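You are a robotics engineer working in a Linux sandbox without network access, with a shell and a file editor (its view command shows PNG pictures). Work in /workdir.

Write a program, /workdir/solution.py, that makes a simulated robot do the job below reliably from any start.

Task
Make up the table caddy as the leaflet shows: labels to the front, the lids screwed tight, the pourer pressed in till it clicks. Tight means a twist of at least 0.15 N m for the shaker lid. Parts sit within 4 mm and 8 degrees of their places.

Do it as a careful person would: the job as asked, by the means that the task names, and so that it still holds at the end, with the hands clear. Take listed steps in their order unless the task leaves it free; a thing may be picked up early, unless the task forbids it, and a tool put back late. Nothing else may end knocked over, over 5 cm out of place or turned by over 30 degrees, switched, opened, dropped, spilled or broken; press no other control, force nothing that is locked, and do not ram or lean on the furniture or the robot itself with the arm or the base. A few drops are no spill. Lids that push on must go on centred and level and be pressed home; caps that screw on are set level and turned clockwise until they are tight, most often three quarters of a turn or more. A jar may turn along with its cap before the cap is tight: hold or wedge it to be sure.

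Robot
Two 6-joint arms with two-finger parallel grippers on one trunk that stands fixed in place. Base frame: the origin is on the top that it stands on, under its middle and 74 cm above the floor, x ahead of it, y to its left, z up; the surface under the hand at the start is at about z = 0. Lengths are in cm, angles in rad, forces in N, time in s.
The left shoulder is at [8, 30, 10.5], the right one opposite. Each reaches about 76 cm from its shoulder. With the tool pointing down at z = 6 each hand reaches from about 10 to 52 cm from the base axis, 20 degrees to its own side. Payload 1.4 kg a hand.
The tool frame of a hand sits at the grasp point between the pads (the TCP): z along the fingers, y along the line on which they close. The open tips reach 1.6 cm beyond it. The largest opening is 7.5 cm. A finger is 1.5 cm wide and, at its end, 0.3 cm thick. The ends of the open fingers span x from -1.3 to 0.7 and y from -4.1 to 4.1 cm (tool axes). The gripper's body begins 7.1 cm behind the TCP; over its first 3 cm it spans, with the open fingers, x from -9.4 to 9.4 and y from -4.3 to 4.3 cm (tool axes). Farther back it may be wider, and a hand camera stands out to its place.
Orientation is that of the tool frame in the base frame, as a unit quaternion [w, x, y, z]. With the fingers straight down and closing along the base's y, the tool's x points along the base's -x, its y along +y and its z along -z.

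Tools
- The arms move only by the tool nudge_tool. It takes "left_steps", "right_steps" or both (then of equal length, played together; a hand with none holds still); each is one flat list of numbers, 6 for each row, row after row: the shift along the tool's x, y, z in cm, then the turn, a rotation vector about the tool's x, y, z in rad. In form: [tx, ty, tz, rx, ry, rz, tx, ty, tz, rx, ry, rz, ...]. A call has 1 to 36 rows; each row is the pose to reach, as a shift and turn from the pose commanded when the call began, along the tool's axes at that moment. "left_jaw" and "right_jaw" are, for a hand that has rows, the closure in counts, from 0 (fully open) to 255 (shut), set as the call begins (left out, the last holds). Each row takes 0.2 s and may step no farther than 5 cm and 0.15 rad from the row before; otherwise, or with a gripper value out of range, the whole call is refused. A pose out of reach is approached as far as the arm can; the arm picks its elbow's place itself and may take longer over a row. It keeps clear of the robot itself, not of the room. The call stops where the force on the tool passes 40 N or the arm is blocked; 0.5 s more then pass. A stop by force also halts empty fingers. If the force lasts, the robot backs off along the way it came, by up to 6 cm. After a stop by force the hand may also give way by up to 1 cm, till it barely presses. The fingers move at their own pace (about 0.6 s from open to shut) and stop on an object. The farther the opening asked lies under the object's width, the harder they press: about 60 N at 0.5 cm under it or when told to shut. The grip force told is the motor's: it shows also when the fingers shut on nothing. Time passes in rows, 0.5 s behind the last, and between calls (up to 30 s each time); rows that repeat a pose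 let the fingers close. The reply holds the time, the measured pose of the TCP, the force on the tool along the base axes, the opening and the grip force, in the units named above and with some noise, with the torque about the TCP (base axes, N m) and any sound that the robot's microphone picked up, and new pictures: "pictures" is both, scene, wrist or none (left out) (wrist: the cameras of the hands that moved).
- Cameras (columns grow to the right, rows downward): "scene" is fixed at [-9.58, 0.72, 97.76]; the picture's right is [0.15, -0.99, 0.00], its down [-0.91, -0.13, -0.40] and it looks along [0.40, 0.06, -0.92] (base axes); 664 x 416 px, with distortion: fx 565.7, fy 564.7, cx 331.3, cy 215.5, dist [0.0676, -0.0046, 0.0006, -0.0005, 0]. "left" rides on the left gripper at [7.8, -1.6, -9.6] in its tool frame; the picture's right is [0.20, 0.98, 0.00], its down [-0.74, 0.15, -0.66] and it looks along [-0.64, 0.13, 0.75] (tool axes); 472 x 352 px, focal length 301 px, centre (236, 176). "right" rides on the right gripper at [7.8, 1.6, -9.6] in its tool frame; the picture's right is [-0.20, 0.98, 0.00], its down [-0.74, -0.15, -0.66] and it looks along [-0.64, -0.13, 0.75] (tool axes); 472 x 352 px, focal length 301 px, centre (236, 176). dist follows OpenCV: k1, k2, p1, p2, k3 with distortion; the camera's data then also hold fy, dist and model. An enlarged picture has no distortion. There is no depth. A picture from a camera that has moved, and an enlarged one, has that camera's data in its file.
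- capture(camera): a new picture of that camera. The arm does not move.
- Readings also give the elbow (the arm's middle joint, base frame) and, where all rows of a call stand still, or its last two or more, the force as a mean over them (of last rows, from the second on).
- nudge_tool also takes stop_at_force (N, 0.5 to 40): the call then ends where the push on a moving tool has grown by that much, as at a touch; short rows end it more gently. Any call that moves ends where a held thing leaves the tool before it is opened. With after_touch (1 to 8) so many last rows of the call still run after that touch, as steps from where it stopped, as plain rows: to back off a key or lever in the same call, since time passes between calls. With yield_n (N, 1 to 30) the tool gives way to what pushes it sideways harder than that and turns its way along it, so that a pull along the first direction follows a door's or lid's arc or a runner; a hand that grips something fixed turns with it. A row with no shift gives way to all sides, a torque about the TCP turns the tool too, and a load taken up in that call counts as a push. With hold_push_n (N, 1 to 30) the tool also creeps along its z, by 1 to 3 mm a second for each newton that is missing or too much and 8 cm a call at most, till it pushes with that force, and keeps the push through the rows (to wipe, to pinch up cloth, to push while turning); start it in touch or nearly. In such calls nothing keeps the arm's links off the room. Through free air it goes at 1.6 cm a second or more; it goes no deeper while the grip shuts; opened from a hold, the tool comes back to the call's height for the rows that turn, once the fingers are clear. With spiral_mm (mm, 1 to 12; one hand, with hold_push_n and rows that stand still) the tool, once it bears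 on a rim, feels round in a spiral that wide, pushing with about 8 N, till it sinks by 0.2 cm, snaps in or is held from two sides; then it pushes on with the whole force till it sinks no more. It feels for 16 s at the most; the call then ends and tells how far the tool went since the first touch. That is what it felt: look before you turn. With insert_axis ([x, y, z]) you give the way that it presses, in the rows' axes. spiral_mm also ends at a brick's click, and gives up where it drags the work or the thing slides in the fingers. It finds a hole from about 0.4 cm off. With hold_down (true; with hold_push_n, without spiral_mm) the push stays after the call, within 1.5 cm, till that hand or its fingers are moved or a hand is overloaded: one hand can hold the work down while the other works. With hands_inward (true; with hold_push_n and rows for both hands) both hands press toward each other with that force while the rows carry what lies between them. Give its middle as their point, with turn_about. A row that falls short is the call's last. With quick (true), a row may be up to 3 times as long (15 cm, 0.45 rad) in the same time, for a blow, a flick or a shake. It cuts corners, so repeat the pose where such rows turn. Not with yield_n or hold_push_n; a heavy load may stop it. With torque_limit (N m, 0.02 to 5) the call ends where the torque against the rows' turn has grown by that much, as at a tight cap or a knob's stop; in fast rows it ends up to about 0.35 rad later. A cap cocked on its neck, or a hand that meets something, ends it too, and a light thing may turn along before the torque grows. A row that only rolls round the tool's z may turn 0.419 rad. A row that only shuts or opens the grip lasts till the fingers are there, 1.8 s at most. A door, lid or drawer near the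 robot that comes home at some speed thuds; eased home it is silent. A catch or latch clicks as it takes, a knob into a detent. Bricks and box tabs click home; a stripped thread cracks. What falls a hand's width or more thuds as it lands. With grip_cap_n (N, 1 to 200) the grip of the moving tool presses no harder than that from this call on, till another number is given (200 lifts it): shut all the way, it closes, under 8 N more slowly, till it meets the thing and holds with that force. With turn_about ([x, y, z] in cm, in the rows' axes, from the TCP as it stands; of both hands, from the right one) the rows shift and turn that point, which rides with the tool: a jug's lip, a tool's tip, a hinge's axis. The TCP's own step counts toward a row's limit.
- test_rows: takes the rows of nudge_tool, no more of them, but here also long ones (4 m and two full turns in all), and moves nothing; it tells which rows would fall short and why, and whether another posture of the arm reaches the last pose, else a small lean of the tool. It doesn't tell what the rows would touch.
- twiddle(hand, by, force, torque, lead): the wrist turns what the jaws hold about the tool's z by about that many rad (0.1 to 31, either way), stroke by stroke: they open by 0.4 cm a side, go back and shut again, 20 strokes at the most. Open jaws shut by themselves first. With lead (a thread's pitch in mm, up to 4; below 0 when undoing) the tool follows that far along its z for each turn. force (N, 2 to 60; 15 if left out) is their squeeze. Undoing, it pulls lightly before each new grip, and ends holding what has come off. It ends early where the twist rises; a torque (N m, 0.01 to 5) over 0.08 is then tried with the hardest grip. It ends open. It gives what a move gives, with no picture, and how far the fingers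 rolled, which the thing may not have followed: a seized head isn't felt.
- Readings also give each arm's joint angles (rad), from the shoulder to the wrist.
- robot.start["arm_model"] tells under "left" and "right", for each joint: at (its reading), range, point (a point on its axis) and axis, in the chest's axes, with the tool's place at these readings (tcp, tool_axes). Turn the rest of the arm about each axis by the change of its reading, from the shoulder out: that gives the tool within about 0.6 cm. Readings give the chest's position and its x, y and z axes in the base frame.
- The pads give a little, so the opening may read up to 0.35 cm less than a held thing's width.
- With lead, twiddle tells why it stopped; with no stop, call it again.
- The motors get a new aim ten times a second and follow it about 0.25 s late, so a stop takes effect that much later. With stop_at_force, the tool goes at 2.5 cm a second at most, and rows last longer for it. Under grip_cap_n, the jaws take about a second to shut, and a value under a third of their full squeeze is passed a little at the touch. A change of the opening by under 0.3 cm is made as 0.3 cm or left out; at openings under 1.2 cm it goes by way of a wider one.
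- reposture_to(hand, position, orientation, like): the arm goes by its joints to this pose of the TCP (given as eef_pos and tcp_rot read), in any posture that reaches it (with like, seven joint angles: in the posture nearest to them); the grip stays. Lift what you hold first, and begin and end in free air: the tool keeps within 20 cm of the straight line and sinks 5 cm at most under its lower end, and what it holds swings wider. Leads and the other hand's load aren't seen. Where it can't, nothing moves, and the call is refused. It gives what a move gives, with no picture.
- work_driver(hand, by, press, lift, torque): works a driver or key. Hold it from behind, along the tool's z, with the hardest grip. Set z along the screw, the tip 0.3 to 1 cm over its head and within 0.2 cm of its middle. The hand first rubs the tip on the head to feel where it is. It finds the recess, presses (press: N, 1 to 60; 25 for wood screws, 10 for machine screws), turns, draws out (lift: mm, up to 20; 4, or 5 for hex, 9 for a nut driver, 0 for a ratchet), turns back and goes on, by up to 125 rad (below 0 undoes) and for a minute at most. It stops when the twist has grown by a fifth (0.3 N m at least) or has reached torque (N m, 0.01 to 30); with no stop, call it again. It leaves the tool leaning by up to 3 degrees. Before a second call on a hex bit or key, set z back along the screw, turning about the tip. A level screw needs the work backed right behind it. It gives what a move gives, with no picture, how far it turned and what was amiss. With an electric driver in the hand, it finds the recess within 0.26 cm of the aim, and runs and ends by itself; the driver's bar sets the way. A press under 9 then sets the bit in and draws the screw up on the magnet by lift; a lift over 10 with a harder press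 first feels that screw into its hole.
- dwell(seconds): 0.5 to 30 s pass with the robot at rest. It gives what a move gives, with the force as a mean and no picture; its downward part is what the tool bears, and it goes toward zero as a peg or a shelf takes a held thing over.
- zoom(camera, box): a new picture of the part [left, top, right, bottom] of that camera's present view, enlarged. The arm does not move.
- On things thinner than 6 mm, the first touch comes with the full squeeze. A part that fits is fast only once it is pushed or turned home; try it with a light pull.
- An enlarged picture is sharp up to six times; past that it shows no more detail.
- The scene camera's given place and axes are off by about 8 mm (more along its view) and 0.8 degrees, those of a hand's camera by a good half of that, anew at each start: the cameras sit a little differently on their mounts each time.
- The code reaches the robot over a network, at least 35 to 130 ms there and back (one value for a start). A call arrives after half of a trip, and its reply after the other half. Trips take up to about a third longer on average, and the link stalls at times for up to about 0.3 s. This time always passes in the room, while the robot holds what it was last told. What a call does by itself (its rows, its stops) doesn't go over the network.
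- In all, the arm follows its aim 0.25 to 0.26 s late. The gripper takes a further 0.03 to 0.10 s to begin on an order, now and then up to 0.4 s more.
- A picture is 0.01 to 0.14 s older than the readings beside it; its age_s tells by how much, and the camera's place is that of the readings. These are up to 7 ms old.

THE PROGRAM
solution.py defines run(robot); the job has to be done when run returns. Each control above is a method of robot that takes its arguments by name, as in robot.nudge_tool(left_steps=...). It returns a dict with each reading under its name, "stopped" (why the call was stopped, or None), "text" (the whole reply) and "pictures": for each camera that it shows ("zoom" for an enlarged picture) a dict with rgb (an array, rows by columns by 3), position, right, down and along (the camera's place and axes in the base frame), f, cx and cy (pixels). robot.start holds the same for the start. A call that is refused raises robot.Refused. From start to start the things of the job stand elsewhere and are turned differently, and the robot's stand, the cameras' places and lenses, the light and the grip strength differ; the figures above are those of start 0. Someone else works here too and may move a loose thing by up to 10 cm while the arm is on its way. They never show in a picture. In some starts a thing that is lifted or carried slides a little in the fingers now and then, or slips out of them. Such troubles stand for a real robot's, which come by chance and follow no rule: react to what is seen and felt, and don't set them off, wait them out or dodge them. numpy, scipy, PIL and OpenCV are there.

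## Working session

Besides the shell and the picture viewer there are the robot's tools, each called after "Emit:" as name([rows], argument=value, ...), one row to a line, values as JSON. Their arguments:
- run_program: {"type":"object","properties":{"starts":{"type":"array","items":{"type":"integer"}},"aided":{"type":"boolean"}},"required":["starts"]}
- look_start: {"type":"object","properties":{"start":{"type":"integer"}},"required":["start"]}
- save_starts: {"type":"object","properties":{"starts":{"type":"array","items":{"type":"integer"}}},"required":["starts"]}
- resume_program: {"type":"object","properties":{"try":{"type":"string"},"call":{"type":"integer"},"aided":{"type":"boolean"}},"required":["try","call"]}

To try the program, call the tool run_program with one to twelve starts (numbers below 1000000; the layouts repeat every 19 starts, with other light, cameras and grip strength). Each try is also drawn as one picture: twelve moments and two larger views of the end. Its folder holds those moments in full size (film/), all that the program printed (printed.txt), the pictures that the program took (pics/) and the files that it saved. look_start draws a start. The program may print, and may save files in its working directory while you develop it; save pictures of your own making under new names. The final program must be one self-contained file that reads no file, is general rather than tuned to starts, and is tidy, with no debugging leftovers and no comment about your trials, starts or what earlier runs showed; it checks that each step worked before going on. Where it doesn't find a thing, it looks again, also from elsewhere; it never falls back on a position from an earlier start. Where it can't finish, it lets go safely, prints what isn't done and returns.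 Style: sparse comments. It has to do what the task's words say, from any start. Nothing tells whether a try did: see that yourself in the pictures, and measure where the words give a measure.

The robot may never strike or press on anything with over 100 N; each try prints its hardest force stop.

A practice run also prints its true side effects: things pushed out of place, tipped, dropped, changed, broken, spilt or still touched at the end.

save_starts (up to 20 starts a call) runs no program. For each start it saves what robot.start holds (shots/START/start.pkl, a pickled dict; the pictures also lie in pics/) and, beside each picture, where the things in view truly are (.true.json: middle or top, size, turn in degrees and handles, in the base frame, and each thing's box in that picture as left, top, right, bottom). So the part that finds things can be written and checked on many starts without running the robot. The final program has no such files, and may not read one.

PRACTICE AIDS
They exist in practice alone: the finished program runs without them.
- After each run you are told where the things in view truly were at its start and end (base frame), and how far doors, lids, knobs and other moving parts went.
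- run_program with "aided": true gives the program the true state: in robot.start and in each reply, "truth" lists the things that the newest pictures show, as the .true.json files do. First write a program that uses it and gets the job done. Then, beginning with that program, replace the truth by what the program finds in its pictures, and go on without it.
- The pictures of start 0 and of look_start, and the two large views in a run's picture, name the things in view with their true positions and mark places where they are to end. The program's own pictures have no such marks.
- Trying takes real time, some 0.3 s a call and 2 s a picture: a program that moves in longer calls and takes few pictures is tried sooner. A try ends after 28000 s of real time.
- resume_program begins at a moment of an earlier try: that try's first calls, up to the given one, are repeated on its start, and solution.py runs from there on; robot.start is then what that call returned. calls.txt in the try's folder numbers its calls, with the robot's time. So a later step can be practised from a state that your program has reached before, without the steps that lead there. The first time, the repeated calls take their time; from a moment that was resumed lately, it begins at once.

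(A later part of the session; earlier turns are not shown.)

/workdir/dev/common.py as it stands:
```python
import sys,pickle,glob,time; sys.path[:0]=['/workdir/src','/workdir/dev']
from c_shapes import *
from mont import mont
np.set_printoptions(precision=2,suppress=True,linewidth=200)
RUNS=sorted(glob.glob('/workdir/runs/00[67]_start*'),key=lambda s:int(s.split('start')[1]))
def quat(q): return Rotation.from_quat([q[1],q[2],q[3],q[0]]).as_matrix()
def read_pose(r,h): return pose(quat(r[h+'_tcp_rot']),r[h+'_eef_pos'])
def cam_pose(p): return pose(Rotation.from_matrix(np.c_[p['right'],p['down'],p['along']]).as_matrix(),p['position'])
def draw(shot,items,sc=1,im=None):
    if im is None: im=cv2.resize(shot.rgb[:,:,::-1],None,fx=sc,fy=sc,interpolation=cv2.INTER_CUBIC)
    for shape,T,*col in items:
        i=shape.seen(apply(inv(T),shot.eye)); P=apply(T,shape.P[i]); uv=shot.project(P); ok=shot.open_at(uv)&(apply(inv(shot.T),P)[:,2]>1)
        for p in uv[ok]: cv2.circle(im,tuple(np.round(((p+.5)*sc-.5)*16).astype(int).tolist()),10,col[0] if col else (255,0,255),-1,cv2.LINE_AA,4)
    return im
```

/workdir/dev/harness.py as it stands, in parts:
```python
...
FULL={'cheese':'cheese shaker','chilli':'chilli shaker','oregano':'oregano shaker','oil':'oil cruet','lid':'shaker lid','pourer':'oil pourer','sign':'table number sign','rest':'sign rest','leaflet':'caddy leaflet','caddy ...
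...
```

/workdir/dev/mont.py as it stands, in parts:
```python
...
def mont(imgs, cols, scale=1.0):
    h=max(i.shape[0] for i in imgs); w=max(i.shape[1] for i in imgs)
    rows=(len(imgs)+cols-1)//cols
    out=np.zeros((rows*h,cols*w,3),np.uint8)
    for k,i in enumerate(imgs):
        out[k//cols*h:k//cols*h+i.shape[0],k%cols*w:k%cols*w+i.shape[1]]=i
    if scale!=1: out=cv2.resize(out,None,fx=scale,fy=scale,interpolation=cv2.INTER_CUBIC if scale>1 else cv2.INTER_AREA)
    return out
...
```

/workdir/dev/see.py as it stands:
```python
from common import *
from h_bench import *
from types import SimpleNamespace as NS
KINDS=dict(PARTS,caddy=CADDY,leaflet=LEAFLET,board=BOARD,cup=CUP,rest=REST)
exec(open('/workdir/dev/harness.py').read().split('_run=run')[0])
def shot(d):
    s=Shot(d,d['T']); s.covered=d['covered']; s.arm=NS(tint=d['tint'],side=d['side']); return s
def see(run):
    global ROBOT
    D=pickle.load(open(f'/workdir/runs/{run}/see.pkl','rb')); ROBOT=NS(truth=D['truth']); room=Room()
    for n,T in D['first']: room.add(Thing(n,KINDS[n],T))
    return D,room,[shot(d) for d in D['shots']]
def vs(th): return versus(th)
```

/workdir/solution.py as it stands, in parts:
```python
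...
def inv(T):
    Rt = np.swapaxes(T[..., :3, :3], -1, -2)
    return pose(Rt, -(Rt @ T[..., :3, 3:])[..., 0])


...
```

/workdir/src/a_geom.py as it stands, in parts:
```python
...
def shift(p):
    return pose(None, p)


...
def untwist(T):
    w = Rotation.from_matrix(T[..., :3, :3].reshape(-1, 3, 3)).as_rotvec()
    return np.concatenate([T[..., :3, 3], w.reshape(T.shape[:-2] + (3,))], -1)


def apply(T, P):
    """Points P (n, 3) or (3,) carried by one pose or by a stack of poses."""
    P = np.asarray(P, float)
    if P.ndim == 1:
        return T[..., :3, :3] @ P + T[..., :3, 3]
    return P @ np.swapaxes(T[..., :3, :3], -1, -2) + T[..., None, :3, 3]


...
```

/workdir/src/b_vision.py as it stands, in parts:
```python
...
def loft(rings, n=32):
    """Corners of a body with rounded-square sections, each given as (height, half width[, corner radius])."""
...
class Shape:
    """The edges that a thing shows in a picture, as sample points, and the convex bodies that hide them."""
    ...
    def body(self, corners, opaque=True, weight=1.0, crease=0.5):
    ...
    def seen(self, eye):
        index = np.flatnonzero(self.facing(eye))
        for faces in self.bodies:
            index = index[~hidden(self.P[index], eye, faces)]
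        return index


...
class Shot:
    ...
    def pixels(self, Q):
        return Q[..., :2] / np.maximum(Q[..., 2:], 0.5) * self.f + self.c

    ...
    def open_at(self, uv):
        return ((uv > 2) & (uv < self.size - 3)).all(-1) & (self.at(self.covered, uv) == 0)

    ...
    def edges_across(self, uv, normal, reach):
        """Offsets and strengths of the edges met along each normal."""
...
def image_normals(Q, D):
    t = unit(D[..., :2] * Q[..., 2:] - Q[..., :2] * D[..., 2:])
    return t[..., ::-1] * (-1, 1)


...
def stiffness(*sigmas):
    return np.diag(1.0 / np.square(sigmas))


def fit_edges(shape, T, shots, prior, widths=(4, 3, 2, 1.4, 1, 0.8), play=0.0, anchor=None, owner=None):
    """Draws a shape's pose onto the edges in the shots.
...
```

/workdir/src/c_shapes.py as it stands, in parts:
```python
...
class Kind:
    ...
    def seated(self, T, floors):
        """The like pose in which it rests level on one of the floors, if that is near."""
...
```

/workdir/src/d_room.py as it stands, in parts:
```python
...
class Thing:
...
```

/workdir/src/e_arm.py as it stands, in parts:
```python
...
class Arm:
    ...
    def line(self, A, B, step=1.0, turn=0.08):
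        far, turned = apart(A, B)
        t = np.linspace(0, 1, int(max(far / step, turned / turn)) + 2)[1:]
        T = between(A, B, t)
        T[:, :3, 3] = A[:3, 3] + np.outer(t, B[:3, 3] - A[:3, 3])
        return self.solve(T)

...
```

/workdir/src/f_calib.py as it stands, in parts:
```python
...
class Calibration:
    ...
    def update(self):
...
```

```bash
cd /workdir && cat dev/xlib.py dev/x2.py dev/p7.py dev/m3.py dev/data.py dev/lay.py
```

```text
DOWN=np.diag([-1.,1,-1])
def tT(t): return pose(rot(2,np.radians(t['yaw']+90)),[t['centre'][0],t['centre'][1],t['foot_top_z'][0] if t['name']!='table number sign' else t['centre'][2]-7.1])
KINDS={'shaker lid':LID,'cheese shaker':SHAKER,'chilli shaker':SHAKER,'oregano shaker':SHAKER,'oil cruet':CRUET,'oil pourer':POURER,'table number sign':SIGN,'sign rest':REST,'caddy leaflet':LEAFLET,'white parts board':BOARD,'grey parts board':BOARD}
def tell(a,tag,T=None):
    r=a.reply; h=a.side
    print(tag,'| stop',r['stopped'],'F',r[h+'_force'],'M',r[h+'_wrist_torque'],'op',r[h+'_opening'],r[h+'_grip_force'],'' if T is None else 'err %s'%(np.r_[a.tool()[:3,3]-T[:3,3],untwist(inv(T)@a.tool())[3:]*57.3]),[k+':'+str(v) for k,v in r.items() if 'sound' in k or 'heard' in k])
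def truth(a,name):
    r=a.robot.capture(camera=a.side)
    for t in r['truth']:
        if t['name']==name and norm(np.array(t['centre'])[:2]-a.tool()[:2,3])<6: print('    truth',name,t['centre'],t['yaw'],t['tilt'],t['foot_top_z']); return t
def settle(a,T,n=2,tag='settle'):
    n=len(ROBOT.log); a.settle(T); tell(a,'   settle %d'%(len(ROBOT.log)-n),T)
def best(b,T0,T1,G,ups=(0,4)):
    out=[]
    for a in b.arms:
        L=np.min([a.leeway(a.solve(shift([0,0,u])@T@G)) for T in (T0,T1) for u in ups],0); L=np.minimum(L,.2)-.2*(1+G[:,2,2]); out.append((L.max(),a.side,a,G[L.argmax()]))
    return max(out)[2:]
def pick(b,a,th,G,w,up=4):
    b.use(a); T=th.T@G; a.jaws(min(7.5,w+2.4)); a.travel(a.solve(T@shift([0,0,-up]))); tell(a,'pre',T@shift([0,0,-up])); a.look(apply(th.T,th.kind.corners))
    a.glide(T); tell(a,'down',T); settle(a,T,1); a.look(apply(th.T,th.kind.corners)); a.jaws(0); tell(a,'shut',T); a.grip=inv(a.tool())@th.T; a.held=th
    a.glide(shift([0,0,up])@T); tell(a,'lift'); a.look(apply(th.T,th.kind.corners))
def regrip(a):
    t=truth(a,a.held.name)
    if t:
        T=a.held.T.copy(); T[:3,3]+=np.array(t['centre'])-a.held.middle; print('    held off',T[:3,3]-a.held.T[:3,3]); a.grip=inv(a.tool())@T; a.held.T=T
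def prepare(robot):
    b=Bench(robot); b.wake()
    for a in b.arms:
        b.use(a); P=grid(np.arange(14,60,5),b.caddy.T[1,3]+a.sign*np.arange(12,50,5),[3]); cov=np.zeros(len(P))
        for k in range(2): e,s=a.sights(P); i=a.take_stance((s*.1**cov).mean(1)*3); cov+=s[i]; a.look()
    for k,t in robot.truth.items():
        if t['name'] in KINDS:
            T=tT(t)
            if t['name']=='caddy leaflet' : T[2,3]=0
            b.room.add(Thing(t['name'],KINDS[t['name']],T))
    b.room.unknown=[]
    for a in b.arms: b.study_caddy(b.use(a),5); a.margin=1.3
    print('caddy',b.calibration.place,robot.truth['table caddy']['centre'],[b.calibration.good(a) for a in b.arms]); return b
def grips(h,n,tilts=(0,)): return np.array([pose(rot(2,y*2*np.pi/n)@rot(1,t)@DOWN,[0,0,h]) for y in range(n) for t in tilts])
def put_jar(b,name,key,h,tilts=(0,)):
    th=b.room[name]; goal=b.caddy.T@shift([POCKET_X,POCKETS[key],1.0]); a,G=best(b,th.T,goal,grips(h,4,tilts)); print('==',name,a.side)
    pick(b,a,th,G,4.6); regrip(a); T=goal@inv(a.grip); H=shift([0,0,3.3])@T; a.travel(a.solve(H)); tell(a,'hover',H); settle(a,H,2); truth(a,name); a.look()
    a.send([shift([0,0,-z])@a.aim for z in np.arange(.4,4.1,.4)],stop_at_force=8); tell(a,'insert',T); truth(a,name)
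    a.held=None; a.jaws(6); tell(a,'open',T); th.T=goal; a.glide(T@shift([0,0,-4.5])); truth(a,name)

def run(robot):
    b=prepare(robot)
    put_jar(b,'cheese shaker','cheese',4.8)
    jar=b.room['cheese shaker']; t=robot.truth['cheese shaker']; jar.T[:2,3]=t['centre'][:2]
    lid=min([t for t in b.room.things if t.kind is LID and t.T[1,3]>b.caddy.T[1,3]],key=lambda t:norm(t.T[:2,3]-jar.T[:2,3])); a=b.arms[0]
    G=grips(1.9,24); L=a.leeway(a.solve(lid.T@G)); g=a.gaps(np.nan_to_num(a.solve(lid.T@G)),6.6,(lid,)); G=G[(np.minimum(L,.2)+np.minimum(g,.3)).argmax()]
    pick(b,a,lid,G,4.4); regrip(a); seat=jar.T@shift([0,0,7.6]); ang=np.arange(-np.pi,np.pi,.05); Q=a.solve(seat@spin(2,ang)@inv(a.grip)); ok=a.leeway(Q)>0.02; k=np.where(ok,Q[:,5],-9).argmax()
    seat=seat@spin(2,ang[k]); H=shift([0,0,1.2])@seat@inv(a.grip); a.travel(a.solve(H)); settle(a,H,2); truth(a,'shaker lid'); a.look()
    S=seat@inv(a.grip); c=shift(jar.T[:3,3]); a.glide(shift([0,0,-.7])@S,.3); tell(a,'set',S); truth(a,'shaker lid'); z=0
    for stroke in range(5):
        for i in range(6):
            Q=a.solve(shift([0,0,z-.7])@c@spin(2,-i*.6-np.arange(1,7)*.1)@inv(c)@S)
            a.play(Q,torque_limit=.35); t=[t for t in a.robot.capture(camera='left')['truth'] if t['name']=='shaker lid' and t['centre'][2]>5][0]; r=a.reply
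            print('turn %.2f z %.2f'%(a.q[5],a.tool()[2,3]),r['left_force'],r['left_wrist_torque'],t['centre'],t['yaw'],t['tilt'],r['stopped'])
            if a.reply['stopped']: print(a.reply['text'][-300:]); break
        stop=a.reply['stopped']; truth(a,'cheese shaker'); C=a.tool(); z=C[2,3]-S[2,3]; a.look(); a.glide(C); a.held=None; a.jaws(5.8); tell(a,'open')
        if stop: break
        a.play(a.solve(shift([0,0,z])@c@spin(2,np.arange(-35,1)*.1)@inv(c)@S)); a.jaws(0); tell(a,'shut')
    a.glide(shift([0,0,3])@a.tool()); truth(a,'shaker lid'); truth(a,'cheese shaker'); a.look()
from see import *
import see as S
for run in sys.argv[1:]:
    D,room,shots=see(run); x,y=room['caddy'].T[:2,3]; room.fence(x+36,y+63,y-76); room.things=room.things[:5]; shots=shots[:19]
    for name,kind in PARTS:
        th=Thing(name,kind,np.eye(4)); t=time.time(); fits=search(th,[screen_off(s,room.things) for s in shots],(11,y-52,x+24,y+52),room); th.T=fits[0].T; room.add(th)
        print(vs(th),'%.1fs'%(time.time()-t),[round(merit(f),2) for f in fits])
        if kind is SIGN: room.add(Thing("rest", REST, th.T @ shift((0, 0, -0.5))))
from data import *
from multiprocessing import Pool
cv2.setNumThreads(1)
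def ring(z,half,corner=None,n=32): return loft([(z,half,corner or half)],n)
def rect(x,y,z,dx,dy): return rectangle(x,y,z,dx,dy)
def jar(p):
    s=Shape(0.4); s.body(loft([(p['c0'],p['hc'],p['rc']),(p['c1'],p['hc'],p['rc'])]))
    s.body(loft([(p['g0'],p['hg'],p['rg']),(p['g1'],p['hg'],p['rg'])]),False,.5)
    s.body(loft([(p['n0'],p['rn']),(p['n1'],p['rn'])]),False,.5,crease=9); s.line(ring(p['n1'],p['rn']),weight=.5); s.line(ring(p['n1'],p['ri']),weight=.5); s.line(ring(p['n0'],p['ri']),weight=.3)
    s.line([(-2.32,y,z) for z,y,_ in rect((p['l0']+p['l1'])/2,0,0,(p['l1']-p['l0'])/2,p['lh'])])
    return s
def lid(p):
    s=Shape(0.3); s.body(loft([(p['z0'],p['r']),(p['z1'],p['r']),(p['z2'],p['r2'])])); return s
def pourer(p):
    s=Shape(0.2); s.body(loft([(p['z0'],p['r']),(p['z1'],p['r']),(p['z2'],p['r2'])])); s.body(loft([(p['z2'],p['s0']),(p['z3'],p['s1'])],16)); s.body(loft([(p['c0'],p['rc']),(p['z0'],p['rc'])])); return s
def sign(p):
    s=Shape(0.5); s.body(block((-p['t'],-p['w'],p['z0']),(p['t'],p['w'],p['z1']))); s.body(block((-p['ts'],-p['ws'],3),(p['ts'],p['ws'],p['z0']))); return s
def rest(p):
    s=Shape(0.5); s.body(block((-p['a'],-p['b'],0),(p['a'],p['b'],p['z0']))); s.body(block((-p['c'],-p['d'],p['z0']),(p['c'],p['d'],p['z1']))); s.line(rect(0,0,p['z1'],p['e'],p['f'])); return s
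def board(p):
    return Shape(1.0).body(block((-p['a'],-p['b'],0),(p['a'],p['b'],p['z'])))
def leaflet(p):
    s=Shape(1.5); P=lambda y,v:(p['x0']+(p['x1']-p['x0'])*v,y,p['z0']+(p['z1']-p['z0'])*v); s.line([P(-p['w'],0),P(p['w'],0),P(p['w'],1),P(-p['w'],1)])
    for v in (p['v0'],p['v1'],p['v2']): s.line([P(-20,v),P(20,v)],False)
    for y in (-2,-1,0,1,2): s.line([P(y*p['u'],p['v0']),P(y*p['u'],p['v2'])],False)
    return s
M={'jar':(jar,('cheese shaker','chilli shaker','oregano shaker'),dict(c0=.4,c1=5.4,hc=2.05,rc=.6,g0=0,g1=5.7,hg=2.3,rg=.8,n0=6.3,n1=7.7,rn=1.78,ri=1.5,l0=2.7,l1=4.5,lh=1.85),.3),
 'cruet':(jar,('oil cruet',),dict(c0=.4,c1=7.9,hc=2.05,rc=.6,g0=0,g1=8.3,hg=2.3,rg=.8,n0=10.1,n1=12.1,rn=1.15,ri=.85,l0=3.6,l1=5.4,lh=1.85),.3),
 'lid':(lid,('shaker lid',),dict(z0=0,z1=1.4,z2=1.8,r=2.2,r2=1.8),.2),
 'pourer':(pourer,('oil pourer',),dict(z0=1.3,z1=2.4,z2=2.7,z3=6.25,r=1.25,r2=.9,s0=.4,s1=.22,c0=-.1,rc=1.2),.2),
 'sign':(sign,('table number sign',),dict(t=.25,w=2.8,z0=9,z1=14.2,ts=.2,ws=1),.2),
 'rest':(rest,('sign rest',),dict(a=2,b=3,z0=.6,c=1.2,d=1.9,z1=3.5,e=.35,f=1.1),.4),
 'board':(board,('white parts board',),dict(a=13,b=9,z=.8),.4),
 'gboard':(board,('grey parts board',),dict(a=13,b=9,z=.8),.4),
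 'leaflet':(leaflet,('caddy leaflet',),dict(x0=-9.65,x1=4,z0=0,z1=26.5,w=21,v0=.035,v1=.47,v2=.92,u=10.1),1.2)}
make,names,p,span=M[sys.argv[1]]; items=[]
if sys.argv[1] in('board','gboard'): print([t['size'] for t in load(RUNS[0],'x')[0] if 'size' in t and t['name'] in names])
for run in RUNS[::2 if sys.argv[1] in('jar','lid','leaflet','board','gboard') else 1]:
    th,S=load(run,('zoom',) if sys.argv[1] not in('leaflet','board','gboard') else ('cal','survey'))
    for s in S: s.rgb=None
    for t in th:
        if t['name'] not in names or t['tilt']>3: continue
        T=upright(t)
        if 'board' in t['name']: T[2,3]=0
        ss=[s for s in S if s.open_at(s.project(np.array([t['centre']])))[0] and apply(inv(s.T),np.array(t['centre']))[2]>5 and (s.tag[5:]==t['name'] or sys.argv[1] in('leaflet','board','gboard','rest'))][:4]
        if ss: items.append([T,T,ss])
print(len(items))
def score(shape,wd=1.0):
    tot=0
    for T,_,ss in items:
        for s in ss:
            Mm=inv(s.T)@T; i=shape.seen(inv(Mm)[:3,3]); Q=apply(Mm,shape.P[i]); uv=s.pixels(Q); k=s.open_at(uv)&(Q[:,2]>1)
            if k.sum()<4: continue
            i,Q,uv=i[k],Q[k],uv[k]; off,st=s.edges_across(uv,image_normals(Q,shape.D[i]@Mm[:3,:3].T),int(2*wd)+1); tot+=((st*np.exp(-.5*(off/wd)**2)).max(1)-.3)@shape.weight[i]
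    return tot
for rd in range(4):
    sh=make(p); big=sys.argv[1]=='leaflet'
    if rd or not big:
      for it in items: it[0]=fit_edges(sh,it[1],it[2],stiffness(.1,.1,.02,.003,.003,.02) if sys.argv[1]!='sign' else stiffness(.1,.1,.02,.02,.03,.02),widths=(2,1.4,1)).T
    for k in p:
        vals=p[k]+np.linspace(-1,1,7)*span*(1,.6,.3,.15)[rd]*(.03 if k[0]=='v' else .2 if k=='u' else 3 if k=='x1' and rd==0 else 1); vals=vals[(vals>0.05)|(p[k]<=0.05)]
        sc=np.array([score(make({**p,k:v}),(2.5 if big else 1.5,1.2,1,1)[rd]) for v in vals]); p[k]=round(float(vals[sc.argmax()]),3)
        if rd==1: print(k,p[k],(sc-sc.max()).round(),end=' | ')
    print(); print(p)
print('shift',np.mean([untwist(inv(a)@b) for b,a,_ in items],0),np.std([untwist(inv(a)@b) for b,a,_ in items],0))
sh=make(p); cv2.imwrite(f'/workdir/v/m_{sys.argv[1]}.pkl.png',mont([draw(type('S',(),{'rgb':ss[0].smooth.astype(np.uint8),'eye':ss[0].eye,'project':ss[0].project,'open_at':ss[0].open_at,'T':ss[0].T})(),[(sh,T)]) for T,_,ss in items[:3]],3))
from common import *
CAL=pickle.load(open('/workdir/v/c6.pkl','rb'))
HOME=backward(inv(shift([6,30,0]))@pose(np.diag([-1.,1,-1]),[39.7,29.7,12]))
def load(run,tags=None):
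    L=pickle.load(open(run+'/log.pkl','rb')); out=[]
    for h in SIDES:
        x=CAL[run,h]; base=shift([6,30*SIDES[h],0]); es=[(i,e) for i,e in enumerate(L) if i and e.get('h')==h]
        M=twist(np.mean([untwist(inv(read_pose(e['r'],h))@cam_pose(e['pic'])) for i,e in es if e['tag']=='cal'],0)); mount=M@twist(x[12:18])
        for i,e in es:
            if tags and not e['tag'].startswith(tags): continue
            q=backward(inv(base)@cam_pose(e['pic'])@inv(M)); way=np.clip((e['path'][-1]-e['path'][-2])/.02,-1,1)
            T=base@shift(forward(HOME)[0][:3,3]-forward(HOME+x[6:12])[0][:3,3])@twist(x[:6])@forward(q+x[6:12]+x[18:24]*gravity_torques(q)+x[24:30]*way)[0]
            s=Shot(e['pic'],T@mount); s.tag,s.i,s.h,s.mount,s.opening,s.run=e['tag'],i,h,mount,e['r'][h+'_opening'],run
            for p in finger_corners(s.opening): s.cover(apply(inv(mount),p),0.015)
            out.append(s)
    return L[0]['things'],out
def upright(t):
    return pose(rot(2,np.radians(t['yaw']+90)),[t['centre'][0],t['centre'][1],t['centre'][2]-t['size'][2]/2])
def rectify(s,T,lo,hi,px=40):
    """Picture of the plane x=0 of frame T: columns along -y, rows along -z."""
    ys=np.arange(hi[0],lo[0],-1/px); zs=np.arange(hi[1],lo[1],-1/px); P=np.stack(np.broadcast_arrays(0,ys[None],zs[:,None]),-1).astype(float)
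    uv=s.project(apply(T,P.reshape(-1,3))).reshape(P.shape[:2]+(2,)).astype(np.float32)
    return cv2.remap(s.rgb[:,:,::-1].copy(),uv[...,0],uv[...,1],cv2.INTER_CUBIC)
def ruler(im,lo,hi,px=40):
    for z in np.arange(np.ceil(lo[1]),hi[1]): r=int((hi[1]-z)*px); cv2.line(im,(0,r),(8,r),(0,0,255)); cv2.putText(im,str(int(z)),(9,r+4),0,.35,(0,0,255))
    for y in np.arange(np.ceil(lo[0]),hi[0]): c=int((hi[0]-y)*px); cv2.line(im,(c,0),(c,8),(0,0,255)); cv2.line(im,(c,im.shape[0]-8),(c,im.shape[0]),(0,0,255))
    return im
import json,sys,pickle,glob
for s in map(int,sys.argv[1:]):
    T={}
    for c in ['scene','left','right']:
        for t in json.load(open(f'shots/{s}/pics/000_{c}.true.json'))['things']:
            T[(t['name'],tuple(t['centre']))]=t
    d=pickle.load(open(f'shots/{s}/start.pkl','rb'))
    print('==',s,'L',d['left_eef_pos'],d['left_tcp_rot'],'R',d['right_eef_pos'],d['right_tcp_rot'],'cam',d['pictures']['scene']['position'],d['pictures']['scene']['f'])
    for k,t in sorted(T.items()):
        if 'size' in t: print('  ',t['name'],t['centre'],'y',t['yaw'],'t',t['tilt'],t['foot_top_z'], {a:b for a,b in t.items() if a not in('name','centre','yaw','tilt','foot_top_z','box','size')} or '')
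```

```bash
cd /workdir && export OMP_NUM_THREADS=1 OPENBLAS_NUM_THREADS=1 && cat > dev/p8.py <<'E'
from see import *
ims=[]
for run,name,idx in (('012_start13','oregano',(0,1,2)),('012_start12','cheese',(0,1,2)),('012_start7','oil',(0,1,2))):
    D,room,shots=see(run); th=room[name]; ss=[shot(d) for n,d in D['close'] if n==name]
    print(run,name,len(ss),[t for t in D['truth'] if t['name'].endswith(FULL[name])])
    for i in idx:
        if i<len(ss): ims.append(cv2.resize(ss[i].rgb[:,:,::-1],None,fx=1.3,fy=1.3,interpolation=cv2.INTER_CUBIC))
cv2.imwrite('v/a.png',mont(ims,3,1))
E
python dev/p8.py; python dev/lay.py 1 3 6 7 9 10 11 12 13 18 | grep -E "==|t 90|t 89|t 91"
```

```text
012_start13 oregano 31 [{'name': 'oregano shaker', 'centre': [49.6, 2.1, 2.3], 'size': [4.6, 4.6, 8.2], 'yaw': -89.0, 'tilt': 90, 'foot_top_z': [0.0, 4.6]}]
012_start12 cheese 3 [{'name': 'cheese shaker', 'centre': [56.3, 39.5, 2.3], 'size': [4.6, 4.6, 8.2], 'yaw': -92.0, 'tilt': 90, 'foot_top_z': [0.0, 4.6]}]
012_start7 oil 16 [{'name': 'oil cruet', 'centre': [57.9, -42.3, 2.3], 'size': [4.6, 4.6, 12.6], 'yaw': -22.0, 'tilt': 90, 'foot_top_z': [0.0, 4.6]}]
== 1 L [39.72, 29.68, 11.69] [-0.007, 0.0, 1.0, -0.002] R [39.7, -29.8, 12.23] [-0.011, 0.0, 1.0, -0.002] cam [ -9.78 -70.71 117.08] 565.7
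   oil cruet [57.9, -28.6, 2.3] y -117.0 t 90 [0.0, 4.6] 
== 3 L [39.42, 29.68, 11.74] [-0.013, 0.0, 1.0, -0.002] R [39.53, -29.66, 12.21] [-0.016, 0.001, 1.0, 0.002] cam [  0.14 -22.36 109.03] 482.5
   oil cruet [41.6, -38.6, 2.3] y -1.0 t 90 [0.0, 4.7] 
== 6 L [39.63, 29.7, 11.79] [-0.008, -0.001, 1.0, -0.002] R [39.8, -29.67, 12.31] [-0.008, 0.0, 1.0, 0.002] cam [-25.15 101.22 137.78] 565.7
   oil cruet [42.3, -46.7, 2.3] y -159.0 t 90 [0.0, 4.7] 
   oregano shaker [50.9, -28.1, 2.3] y 12.0 t 90 [0.0, 4.6] 
== 7 L [39.66, 29.64, 11.72] [-0.007, 0.0, 1.0, -0.002] R [39.72, -29.93, 12.19] [-0.012, 0.005, 1.0, 0.002] cam [-33.25 -71.2  112.01] 565.7
   oil cruet [57.9, -42.3, 2.3] y -22.0 t 90 [0.0, 4.6] 
== 9 L [39.58, 29.68, 11.73] [-0.009, 0.0, 1.0, -0.003] R [39.72, -29.71, 12.19] [-0.011, 0.001, 1.0, 0.002] cam [ -5.12  20.54 137.75] 565.7
   chilli shaker [55.7, 39.5, 2.3] y 67.0 t 90 [0.0, 4.6] 
== 10 L [39.67, 29.68, 11.65] [-0.008, 0.0, 1.0, -0.003] R [38.72, -22.07, 12.16] [-0.014, -0.002, 1.0, 0.0] cam [-15.1  -62.16 114.87] 565.7
   chilli shaker [42.2, 46.1, 2.3] y 29.0 t 90 [0.0, 4.6] 
== 11 L [39.65, 29.68, 11.79] [-0.008, 0.0, 1.0, -0.002] R [39.7, -29.9, 12.31] [-0.01, 0.003, 1.0, 0.002] cam [-33.69  73.93 156.28] 565.7
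   oil cruet [36.1, -50.0, 2.4] y -77.0 t 90 [0.0, 4.7] 
== 12 L [39.6, 29.66, 12.12] [-0.009, 0.0, 1.0, -0.003] R [39.74, -30.04, 12.59] [-0.005, 0.006, 1.0, -0.003] cam [-61.2  192.57  75.02] 565.7
   cheese shaker [56.3, 39.5, 2.3] y -92.0 t 90 [0.0, 4.6] 
   oil cruet [56.8, -31.0, 3.0] y -90.0 t 90 [-0.3, 6.2] 
== 13 L [19.13, 52.85, 11.67] [0.0, 0.0, 1.0, 0.004] R [39.74, -29.68, 12.24] [-0.011, 0.0, 1.0, 0.003] cam [-37.82 -51.19 102.91] 565.7
   oil pourer [23.4, -12.4, 2.0] y -21.0 t 90 [0.6, 3.5] 
   oregano shaker [49.6, 2.1, 2.3] y -89.0 t 90 [0.0, 4.6] 
== 18 L [24.59, 49.0, 11.69] [-0.004, 0.0, 1.0, 0.004] R [39.6, -29.64, 12.29] [-0.013, -0.001, 1.0, 0.003] cam [-1.42 66.74 84.28] 429.1
   oil cruet [57.1, -23.2, 3.0] y 89.0 t 90 [-0.3, 6.2] 
   oil pourer [26.5, -23.1, 2.0] y -80.0 t 90 [0.6, 3.5] 
```

View /workdir/v/a.png

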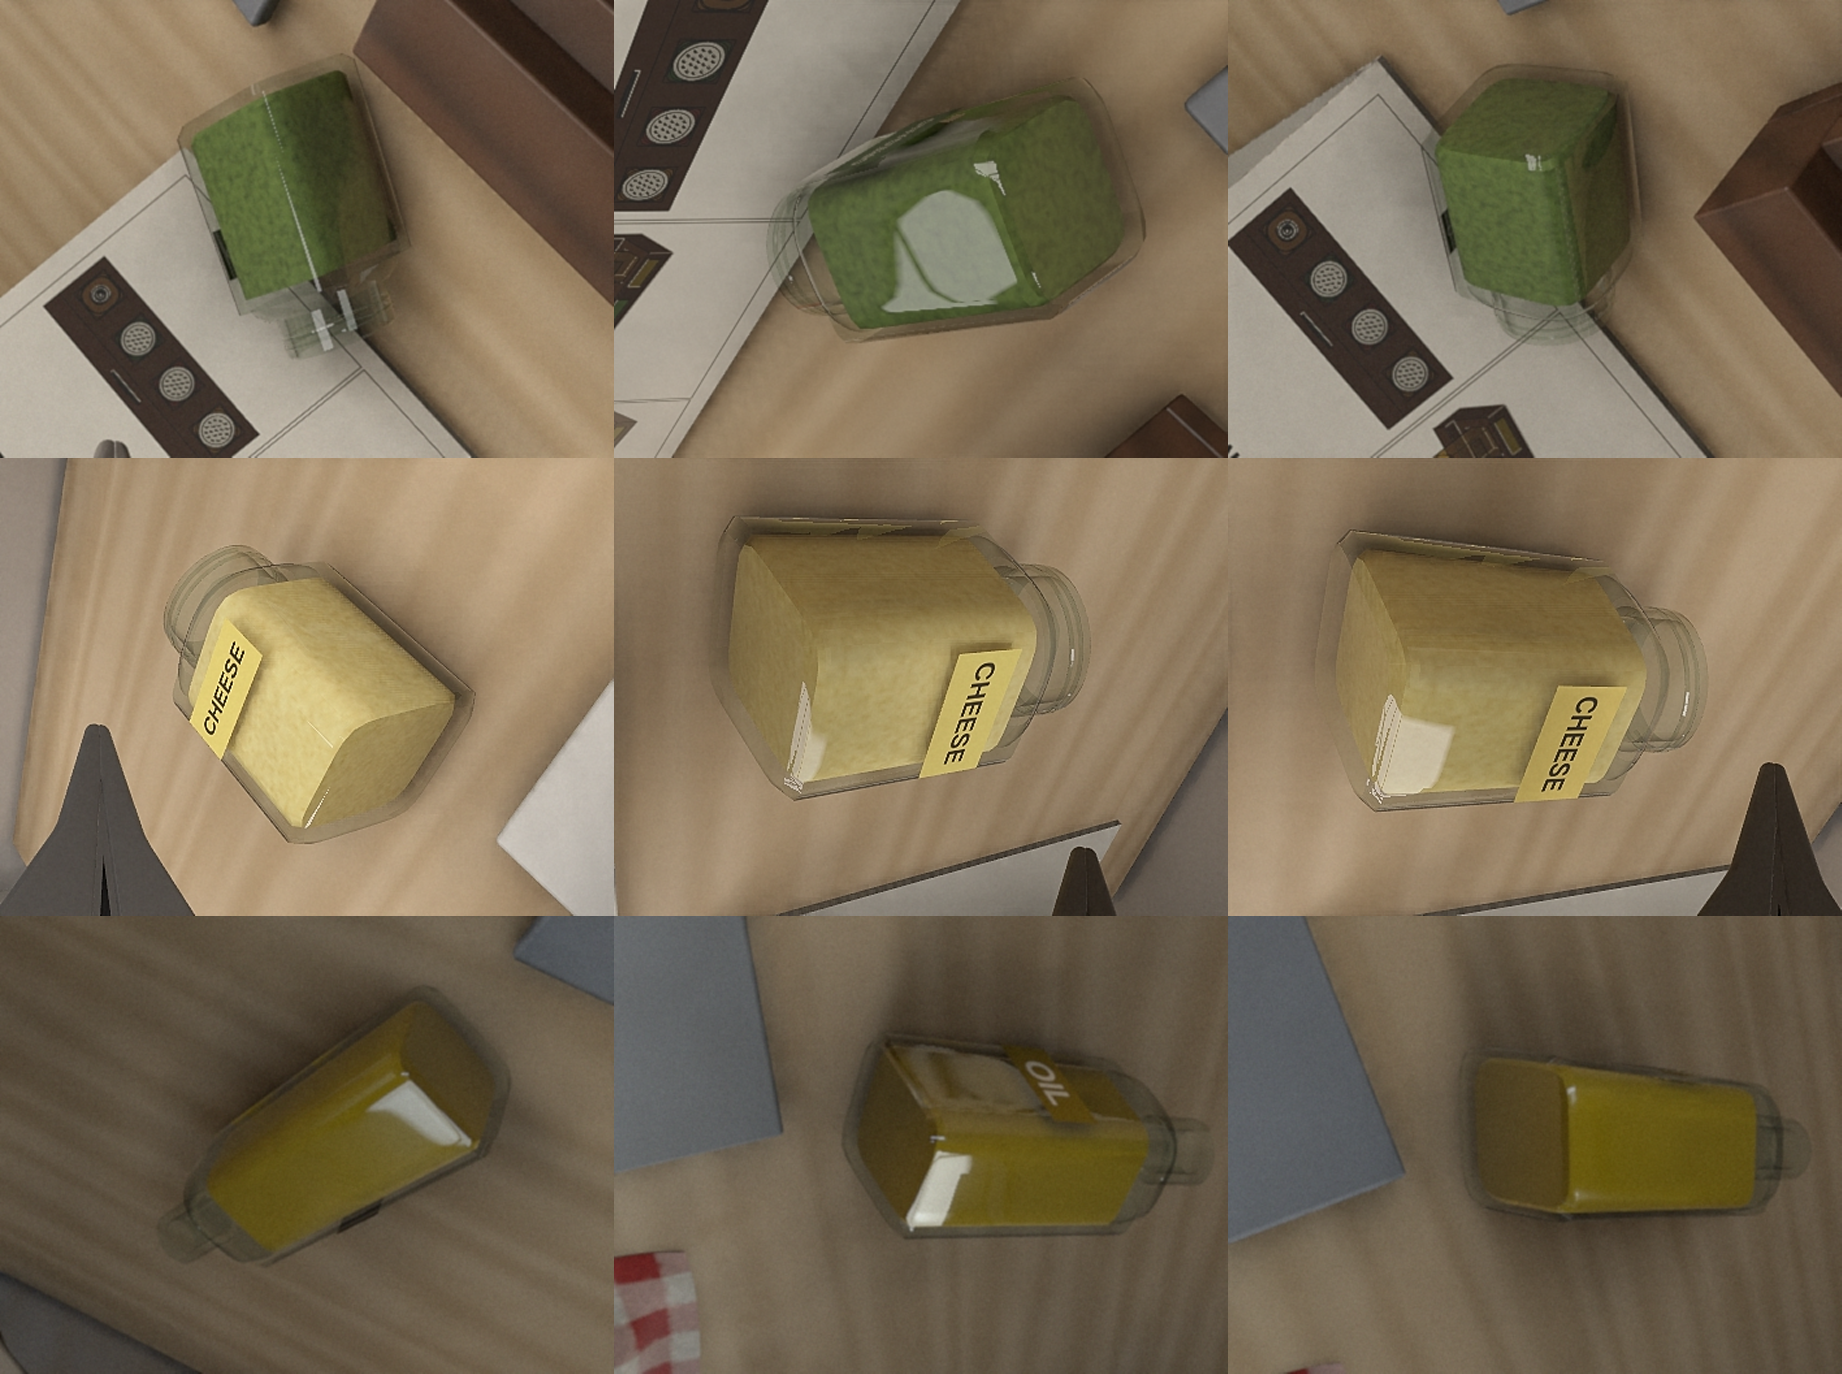

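```bash
cd /workdir && export OMP_NUM_THREADS=1 OPENBLAS_NUM_THREADS=1 && cat > dev/m4.py <<'E'
from see import *
def ring(z,half,corner=None,n=32): return loft([(z,half,corner or half)],n)
def jar(p):
    s=Shape(0.4); s.body(loft([(p['c0'],p['hc0'],p['rc']),(p['c1'],p['hc'],p['rc'])]))
    s.body(loft([(p['g0'],p['hg0'],p['rg']),(p['gc'],p['hg'],p['rg']),(p['g1'],p['hg'],p['rg']),(p['s1'],p['hs'],p['hs'])]),False,.5,crease=9)
    s.body(loft([(p['n0'],p['rn']),(p['n1'],p['rn'])]),False,.5,crease=9); s.line(ring(p['n1'],p['rn']),weight=.4)
    return s
which=sys.argv[1]
p=dict(c0=.45,c1=5.41,hc=2.05,hc0=2.05,rc=.82,g0=0,gc=.3,hg0=2.0,g1=5.75,hg=2.3,rg=.82,s1=6.3,hs=1.9,n0=6.3,n1=7.55,rn=1.8)
sets=(('012_start13','oregano'),('012_start12','cheese'),('012_start12','chilli'),('012_start7','oregano'),('012_start7','cheese'))
if which=='cruet': p.update(c1=7.9,g1=8.45,s1=10,hs=1.2,n0=10,n1=12.25,rn=1.15); sets=(('012_start7','oil'),('012_start12','oil'),('011_start18','oil'),('012_start13','oil'))
items=[]
for run,name in sets:
    D,room,shots=see(run)
    if 'close' not in D: continue
    th=Thing(name,KINDS[name],dict(D['things'])[name]); ss=[shot(d) for n,d in D['close'] if n==name][:6]
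    t=[t for t in D['truth'] if t['name'].endswith(FULL[name])][0]
    T=th.kind.seated(th.T,[0,.8]); T=th.T if T is None else T
    T=shift(np.array(t['centre'])-apply(T,th.kind.middle))@T
    print(run,name,len(ss),t['tilt'],T[2,:3])
    for s in ss: items.append([T,T,[s]])
def score(shape,wd):
    tot=0
    for T,_,ss in items:
        for s in ss:
            Mm=inv(s.T)@T; i=shape.seen(inv(Mm)[:3,3]); Q=apply(Mm,shape.P[i]); uv=s.pixels(Q); k=s.open_at(uv)&(Q[:,2]>1)
            i,Q,uv=i[k],Q[k],uv[k]; off,st=s.edges_across(uv,image_normals(Q,shape.D[i]@Mm[:3,:3].T),int(2*wd)+1); tot+=((st*np.exp(-.5*(off/wd)**2)).max(1)-.3)@shape.weight[i]
    return tot
for rd in range(4):
    sh=jar(p)
    for it in items: it[0]=fit_edges(sh,it[1],it[2],stiffness(.15,.15,.15,.02,.02,.02),widths=(8,6,4,3,2,1.4)).T
    for k in p:
        vals=p[k]+np.linspace(-1,1,7)*.3*(1,.6,.3,.15)[rd]
        sc=np.array([score(jar({**p,k:v}),(2.5,2,1.5,1.5)[rd]) for v in vals]); p[k]=round(float(vals[sc.argmax()]),3)
        if rd==1: print(k,p[k],(sc-sc.max()).round(),end=' | ')
    print(); print(p)
print('shift',np.mean([untwist(inv(a)@b) for b,a,_ in items],0),np.std([untwist(inv(a)@b) for b,a,_ in items],0))
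sh=jar(p); cv2.imwrite(f'/workdir/v/m_{which}.png',mont([draw(ss[0],[(sh,T)],1.3) for T,_,ss in items[::2][:6]],3,1))
E
python dev/m4.py jar > v/j.txt & python dev/m4.py cruet > v/c.txt; wait; cat v/j.txt v/c.txt
```

```text
012_start13 oregano 6 90 [ 0.  1. -0.]
012_start12 cheese 3 90 [-1.  0.  0.]
012_start12 chilli 2 0 [-0.  0.  1.]
012_start7 oregano 4 0 [-0. -0.  1.]
012_start7 cheese 3 0 [0. 0. 1.]

{'c0': 0.45, 'c1': 5.41, 'hc': 2.05, 'hc0': 2.05, 'rc': 0.82, 'g0': 0.0, 'gc': 0.1, 'hg0': 2.1, 'g1': 5.75, 'hg': 2.3, 'rg': 0.82, 's1': 6.4, 'hs': 1.9, 'n0': 6.1, 'n1': 7.75, 'rn': 1.8}
c0 0.39 [-36. -25.   0. -12. -46. -74. -84.] | c1 5.41 [-164. -126.  -55.    0.  -36. -107. -153.] | hc 2.05 [-291. -248. -123.    0. -124. -225. -240.] | hc0 2.05 [-162. -143.  -78.    0.  -64. -132. -141.] | rc 0.82 [-125.  -76.  -30.    0.  -30.  -53.  -93.] | g0 0.0 [-12.  -9.  -5.   0.  -1.  -2.  -2.] | gc 0.04 [-21. -12.   0.  -0.  -7. -15. -19.] | hg0 2.04 [-0. -0.  0. -1. -1. -3. -4.] | g1 5.75 [-14. -11.  -4.   0.  -1.  -3. -13.] | hg 2.3 [-114.  -90.  -46.    0.  -87. -172. -191.] | rg 0.82 [-50. -30.  -9.   0.  -4. -20. -27.] | s1 6.46 [-10. -10.  -6.  -2.   0.  -8. -18.] | hs 1.9 [-10.  -7.  -3.   0.  -7. -20. -29.] | n0 6.28 [-5. -8. -6. -4. -4. -3.  0.] | n1 7.75 [-31. -32. -17.   0. -12. -45. -68.] | rn 1.8 [ -35.  -53.  -30.    0.  -16.  -73. -109.] | 
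{'c0': 0.39, 'c1': 5.41, 'hc': 2.05, 'hc0': 2.05, 'rc': 0.82, 'g0': 0.0, 'gc': 0.04, 'hg0': 2.04, 'g1': 5.75, 'hg': 2.3, 'rg': 0.82, 's1': 6.46, 'hs': 1.9, 'n0': 6.28, 'n1': 7.75, 'rn': 1.8}

{'c0': 0.36, 'c1': 5.41, 'hc': 2.05, 'hc0': 2.05, 'rc': 0.82, 'g0': -0.03, 'gc': 0.04, 'hg0': 2.04, 'g1': 5.75, 'hg': 2.3, 'rg': 0.82, 's1': 6.46, 'hs': 1.9, 'n0': 6.31, 'n1': 7.75, 'rn': 1.83}

{'c0': 0.345, 'c1': 5.425, 'hc': 2.05, 'hc0': 2.05, 'rc': 0.82, 'g0': -0.06, 'gc': 0.025, 'hg0': 2.055, 'g1': 5.75, 'hg': 2.3, 'rg': 0.82, 's1': 6.475, 'hs': 1.9, 'n0': 6.34, 'n1': 7.75, 'rn': 1.83}
shift [ 0.04  0.01  0.02 -0.    0.   -0.  ] [0.13 0.11 0.12 0.01 0.01 0.01]
012_start7 oil 6 90 [ 0. -1. -0.]
012_start12 oil 4 90 [-0.71  0.71 -0.  ]
011_start18 oil 2 90 [-0.71  0.71  0.  ]
012_start13 oil 6 0 [-0.  0.  1.]

{'c0': 0.45, 'c1': 7.9, 'hc': 2.05, 'hc0': 2.05, 'rc': 0.82, 'g0': 0.0, 'gc': 0.2, 'hg0': 2.1, 'g1': 8.45, 'hg': 2.3, 'rg': 0.92, 's1': 10.1, 'hs': 1.2, 'n0': 10.0, 'n1': 12.25, 'rn': 1.15}
c0 0.45 [-38. -45. -17.   0. -33. -48. -58.] | c1 7.9 [-78. -59. -31.   0.  -8. -33. -61.] | hc 2.05 [-149. -103.  -39.    0.  -55. -116. -123.] | hc0 2.05 [-119.  -74.  -28.    0.  -72. -125. -122.] | rc 0.82 [-71. -46. -17.   0.  -8. -14. -18.] | g0 0.0 [-20. -14.  -1.   0.  -9. -13. -14.] | gc 0.2 [-13.  -5.  -3.   0.  -4.  -6.  -7.] | hg0 2.16 [-11.  -9.  -6.  -2.   0.  -6. -14.] | g1 8.51 [-11.  -9.  -7.  -0.   0.  -1.  -5.] | hg 2.3 [ -62.  -54.  -10.    0.  -59. -101. -113.] | rg 0.92 [-33. -16.  -3.   0.  -3.  -4.  -4.] | s1 10.1 [-9. -5. -0.  0. -0. -3. -5.] | hs 1.2 [-8. -5. -1.  0. -1. -2. -5.] | n0 10.0 [-7. -5. -2.  0. -4. -4. -4.] | n1 12.25 [-19. -13.  -8.   0.  -5. -11. -18.] | rn 1.15 [-51. -39. -23.   0. -12. -46. -70.] | 
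{'c0': 0.45, 'c1': 7.9, 'hc': 2.05, 'hc0': 2.05, 'rc': 0.82, 'g0': 0.0, 'gc': 0.2, 'hg0': 2.16, 'g1': 8.51, 'hg': 2.3, 'rg': 0.92, 's1': 10.1, 'hs': 1.2, 'n0': 10.0, 'n1': 12.25, 'rn': 1.15}

{'c0': 0.45, 'c1': 7.9, 'hc': 2.05, 'hc0': 2.05, 'rc': 0.82, 'g0': 0.0, 'gc': 0.2, 'hg0': 2.16, 'g1': 8.54, 'hg': 2.3, 'rg': 0.92, 's1': 10.1, 'hs': 1.2, 'n0': 10.03, 'n1': 12.25, 'rn': 1.15}

{'c0': 0.435, 'c1': 7.915, 'hc': 2.05, 'hc0': 2.05, 'rc': 0.82, 'g0': -0.015, 'gc': 0.2, 'hg0': 2.13, 'g1': 8.525, 'hg': 2.3, 'rg': 0.92, 's1': 10.1, 'hs': 1.2, 'n0': 10.045, 'n1': 12.25, 'rn': 1.165}
shift [ 0.05  0.03 -0.02 -0.    0.   -0.  ] [0.14 0.15 0.11 0.01 0.01 0.01]
```

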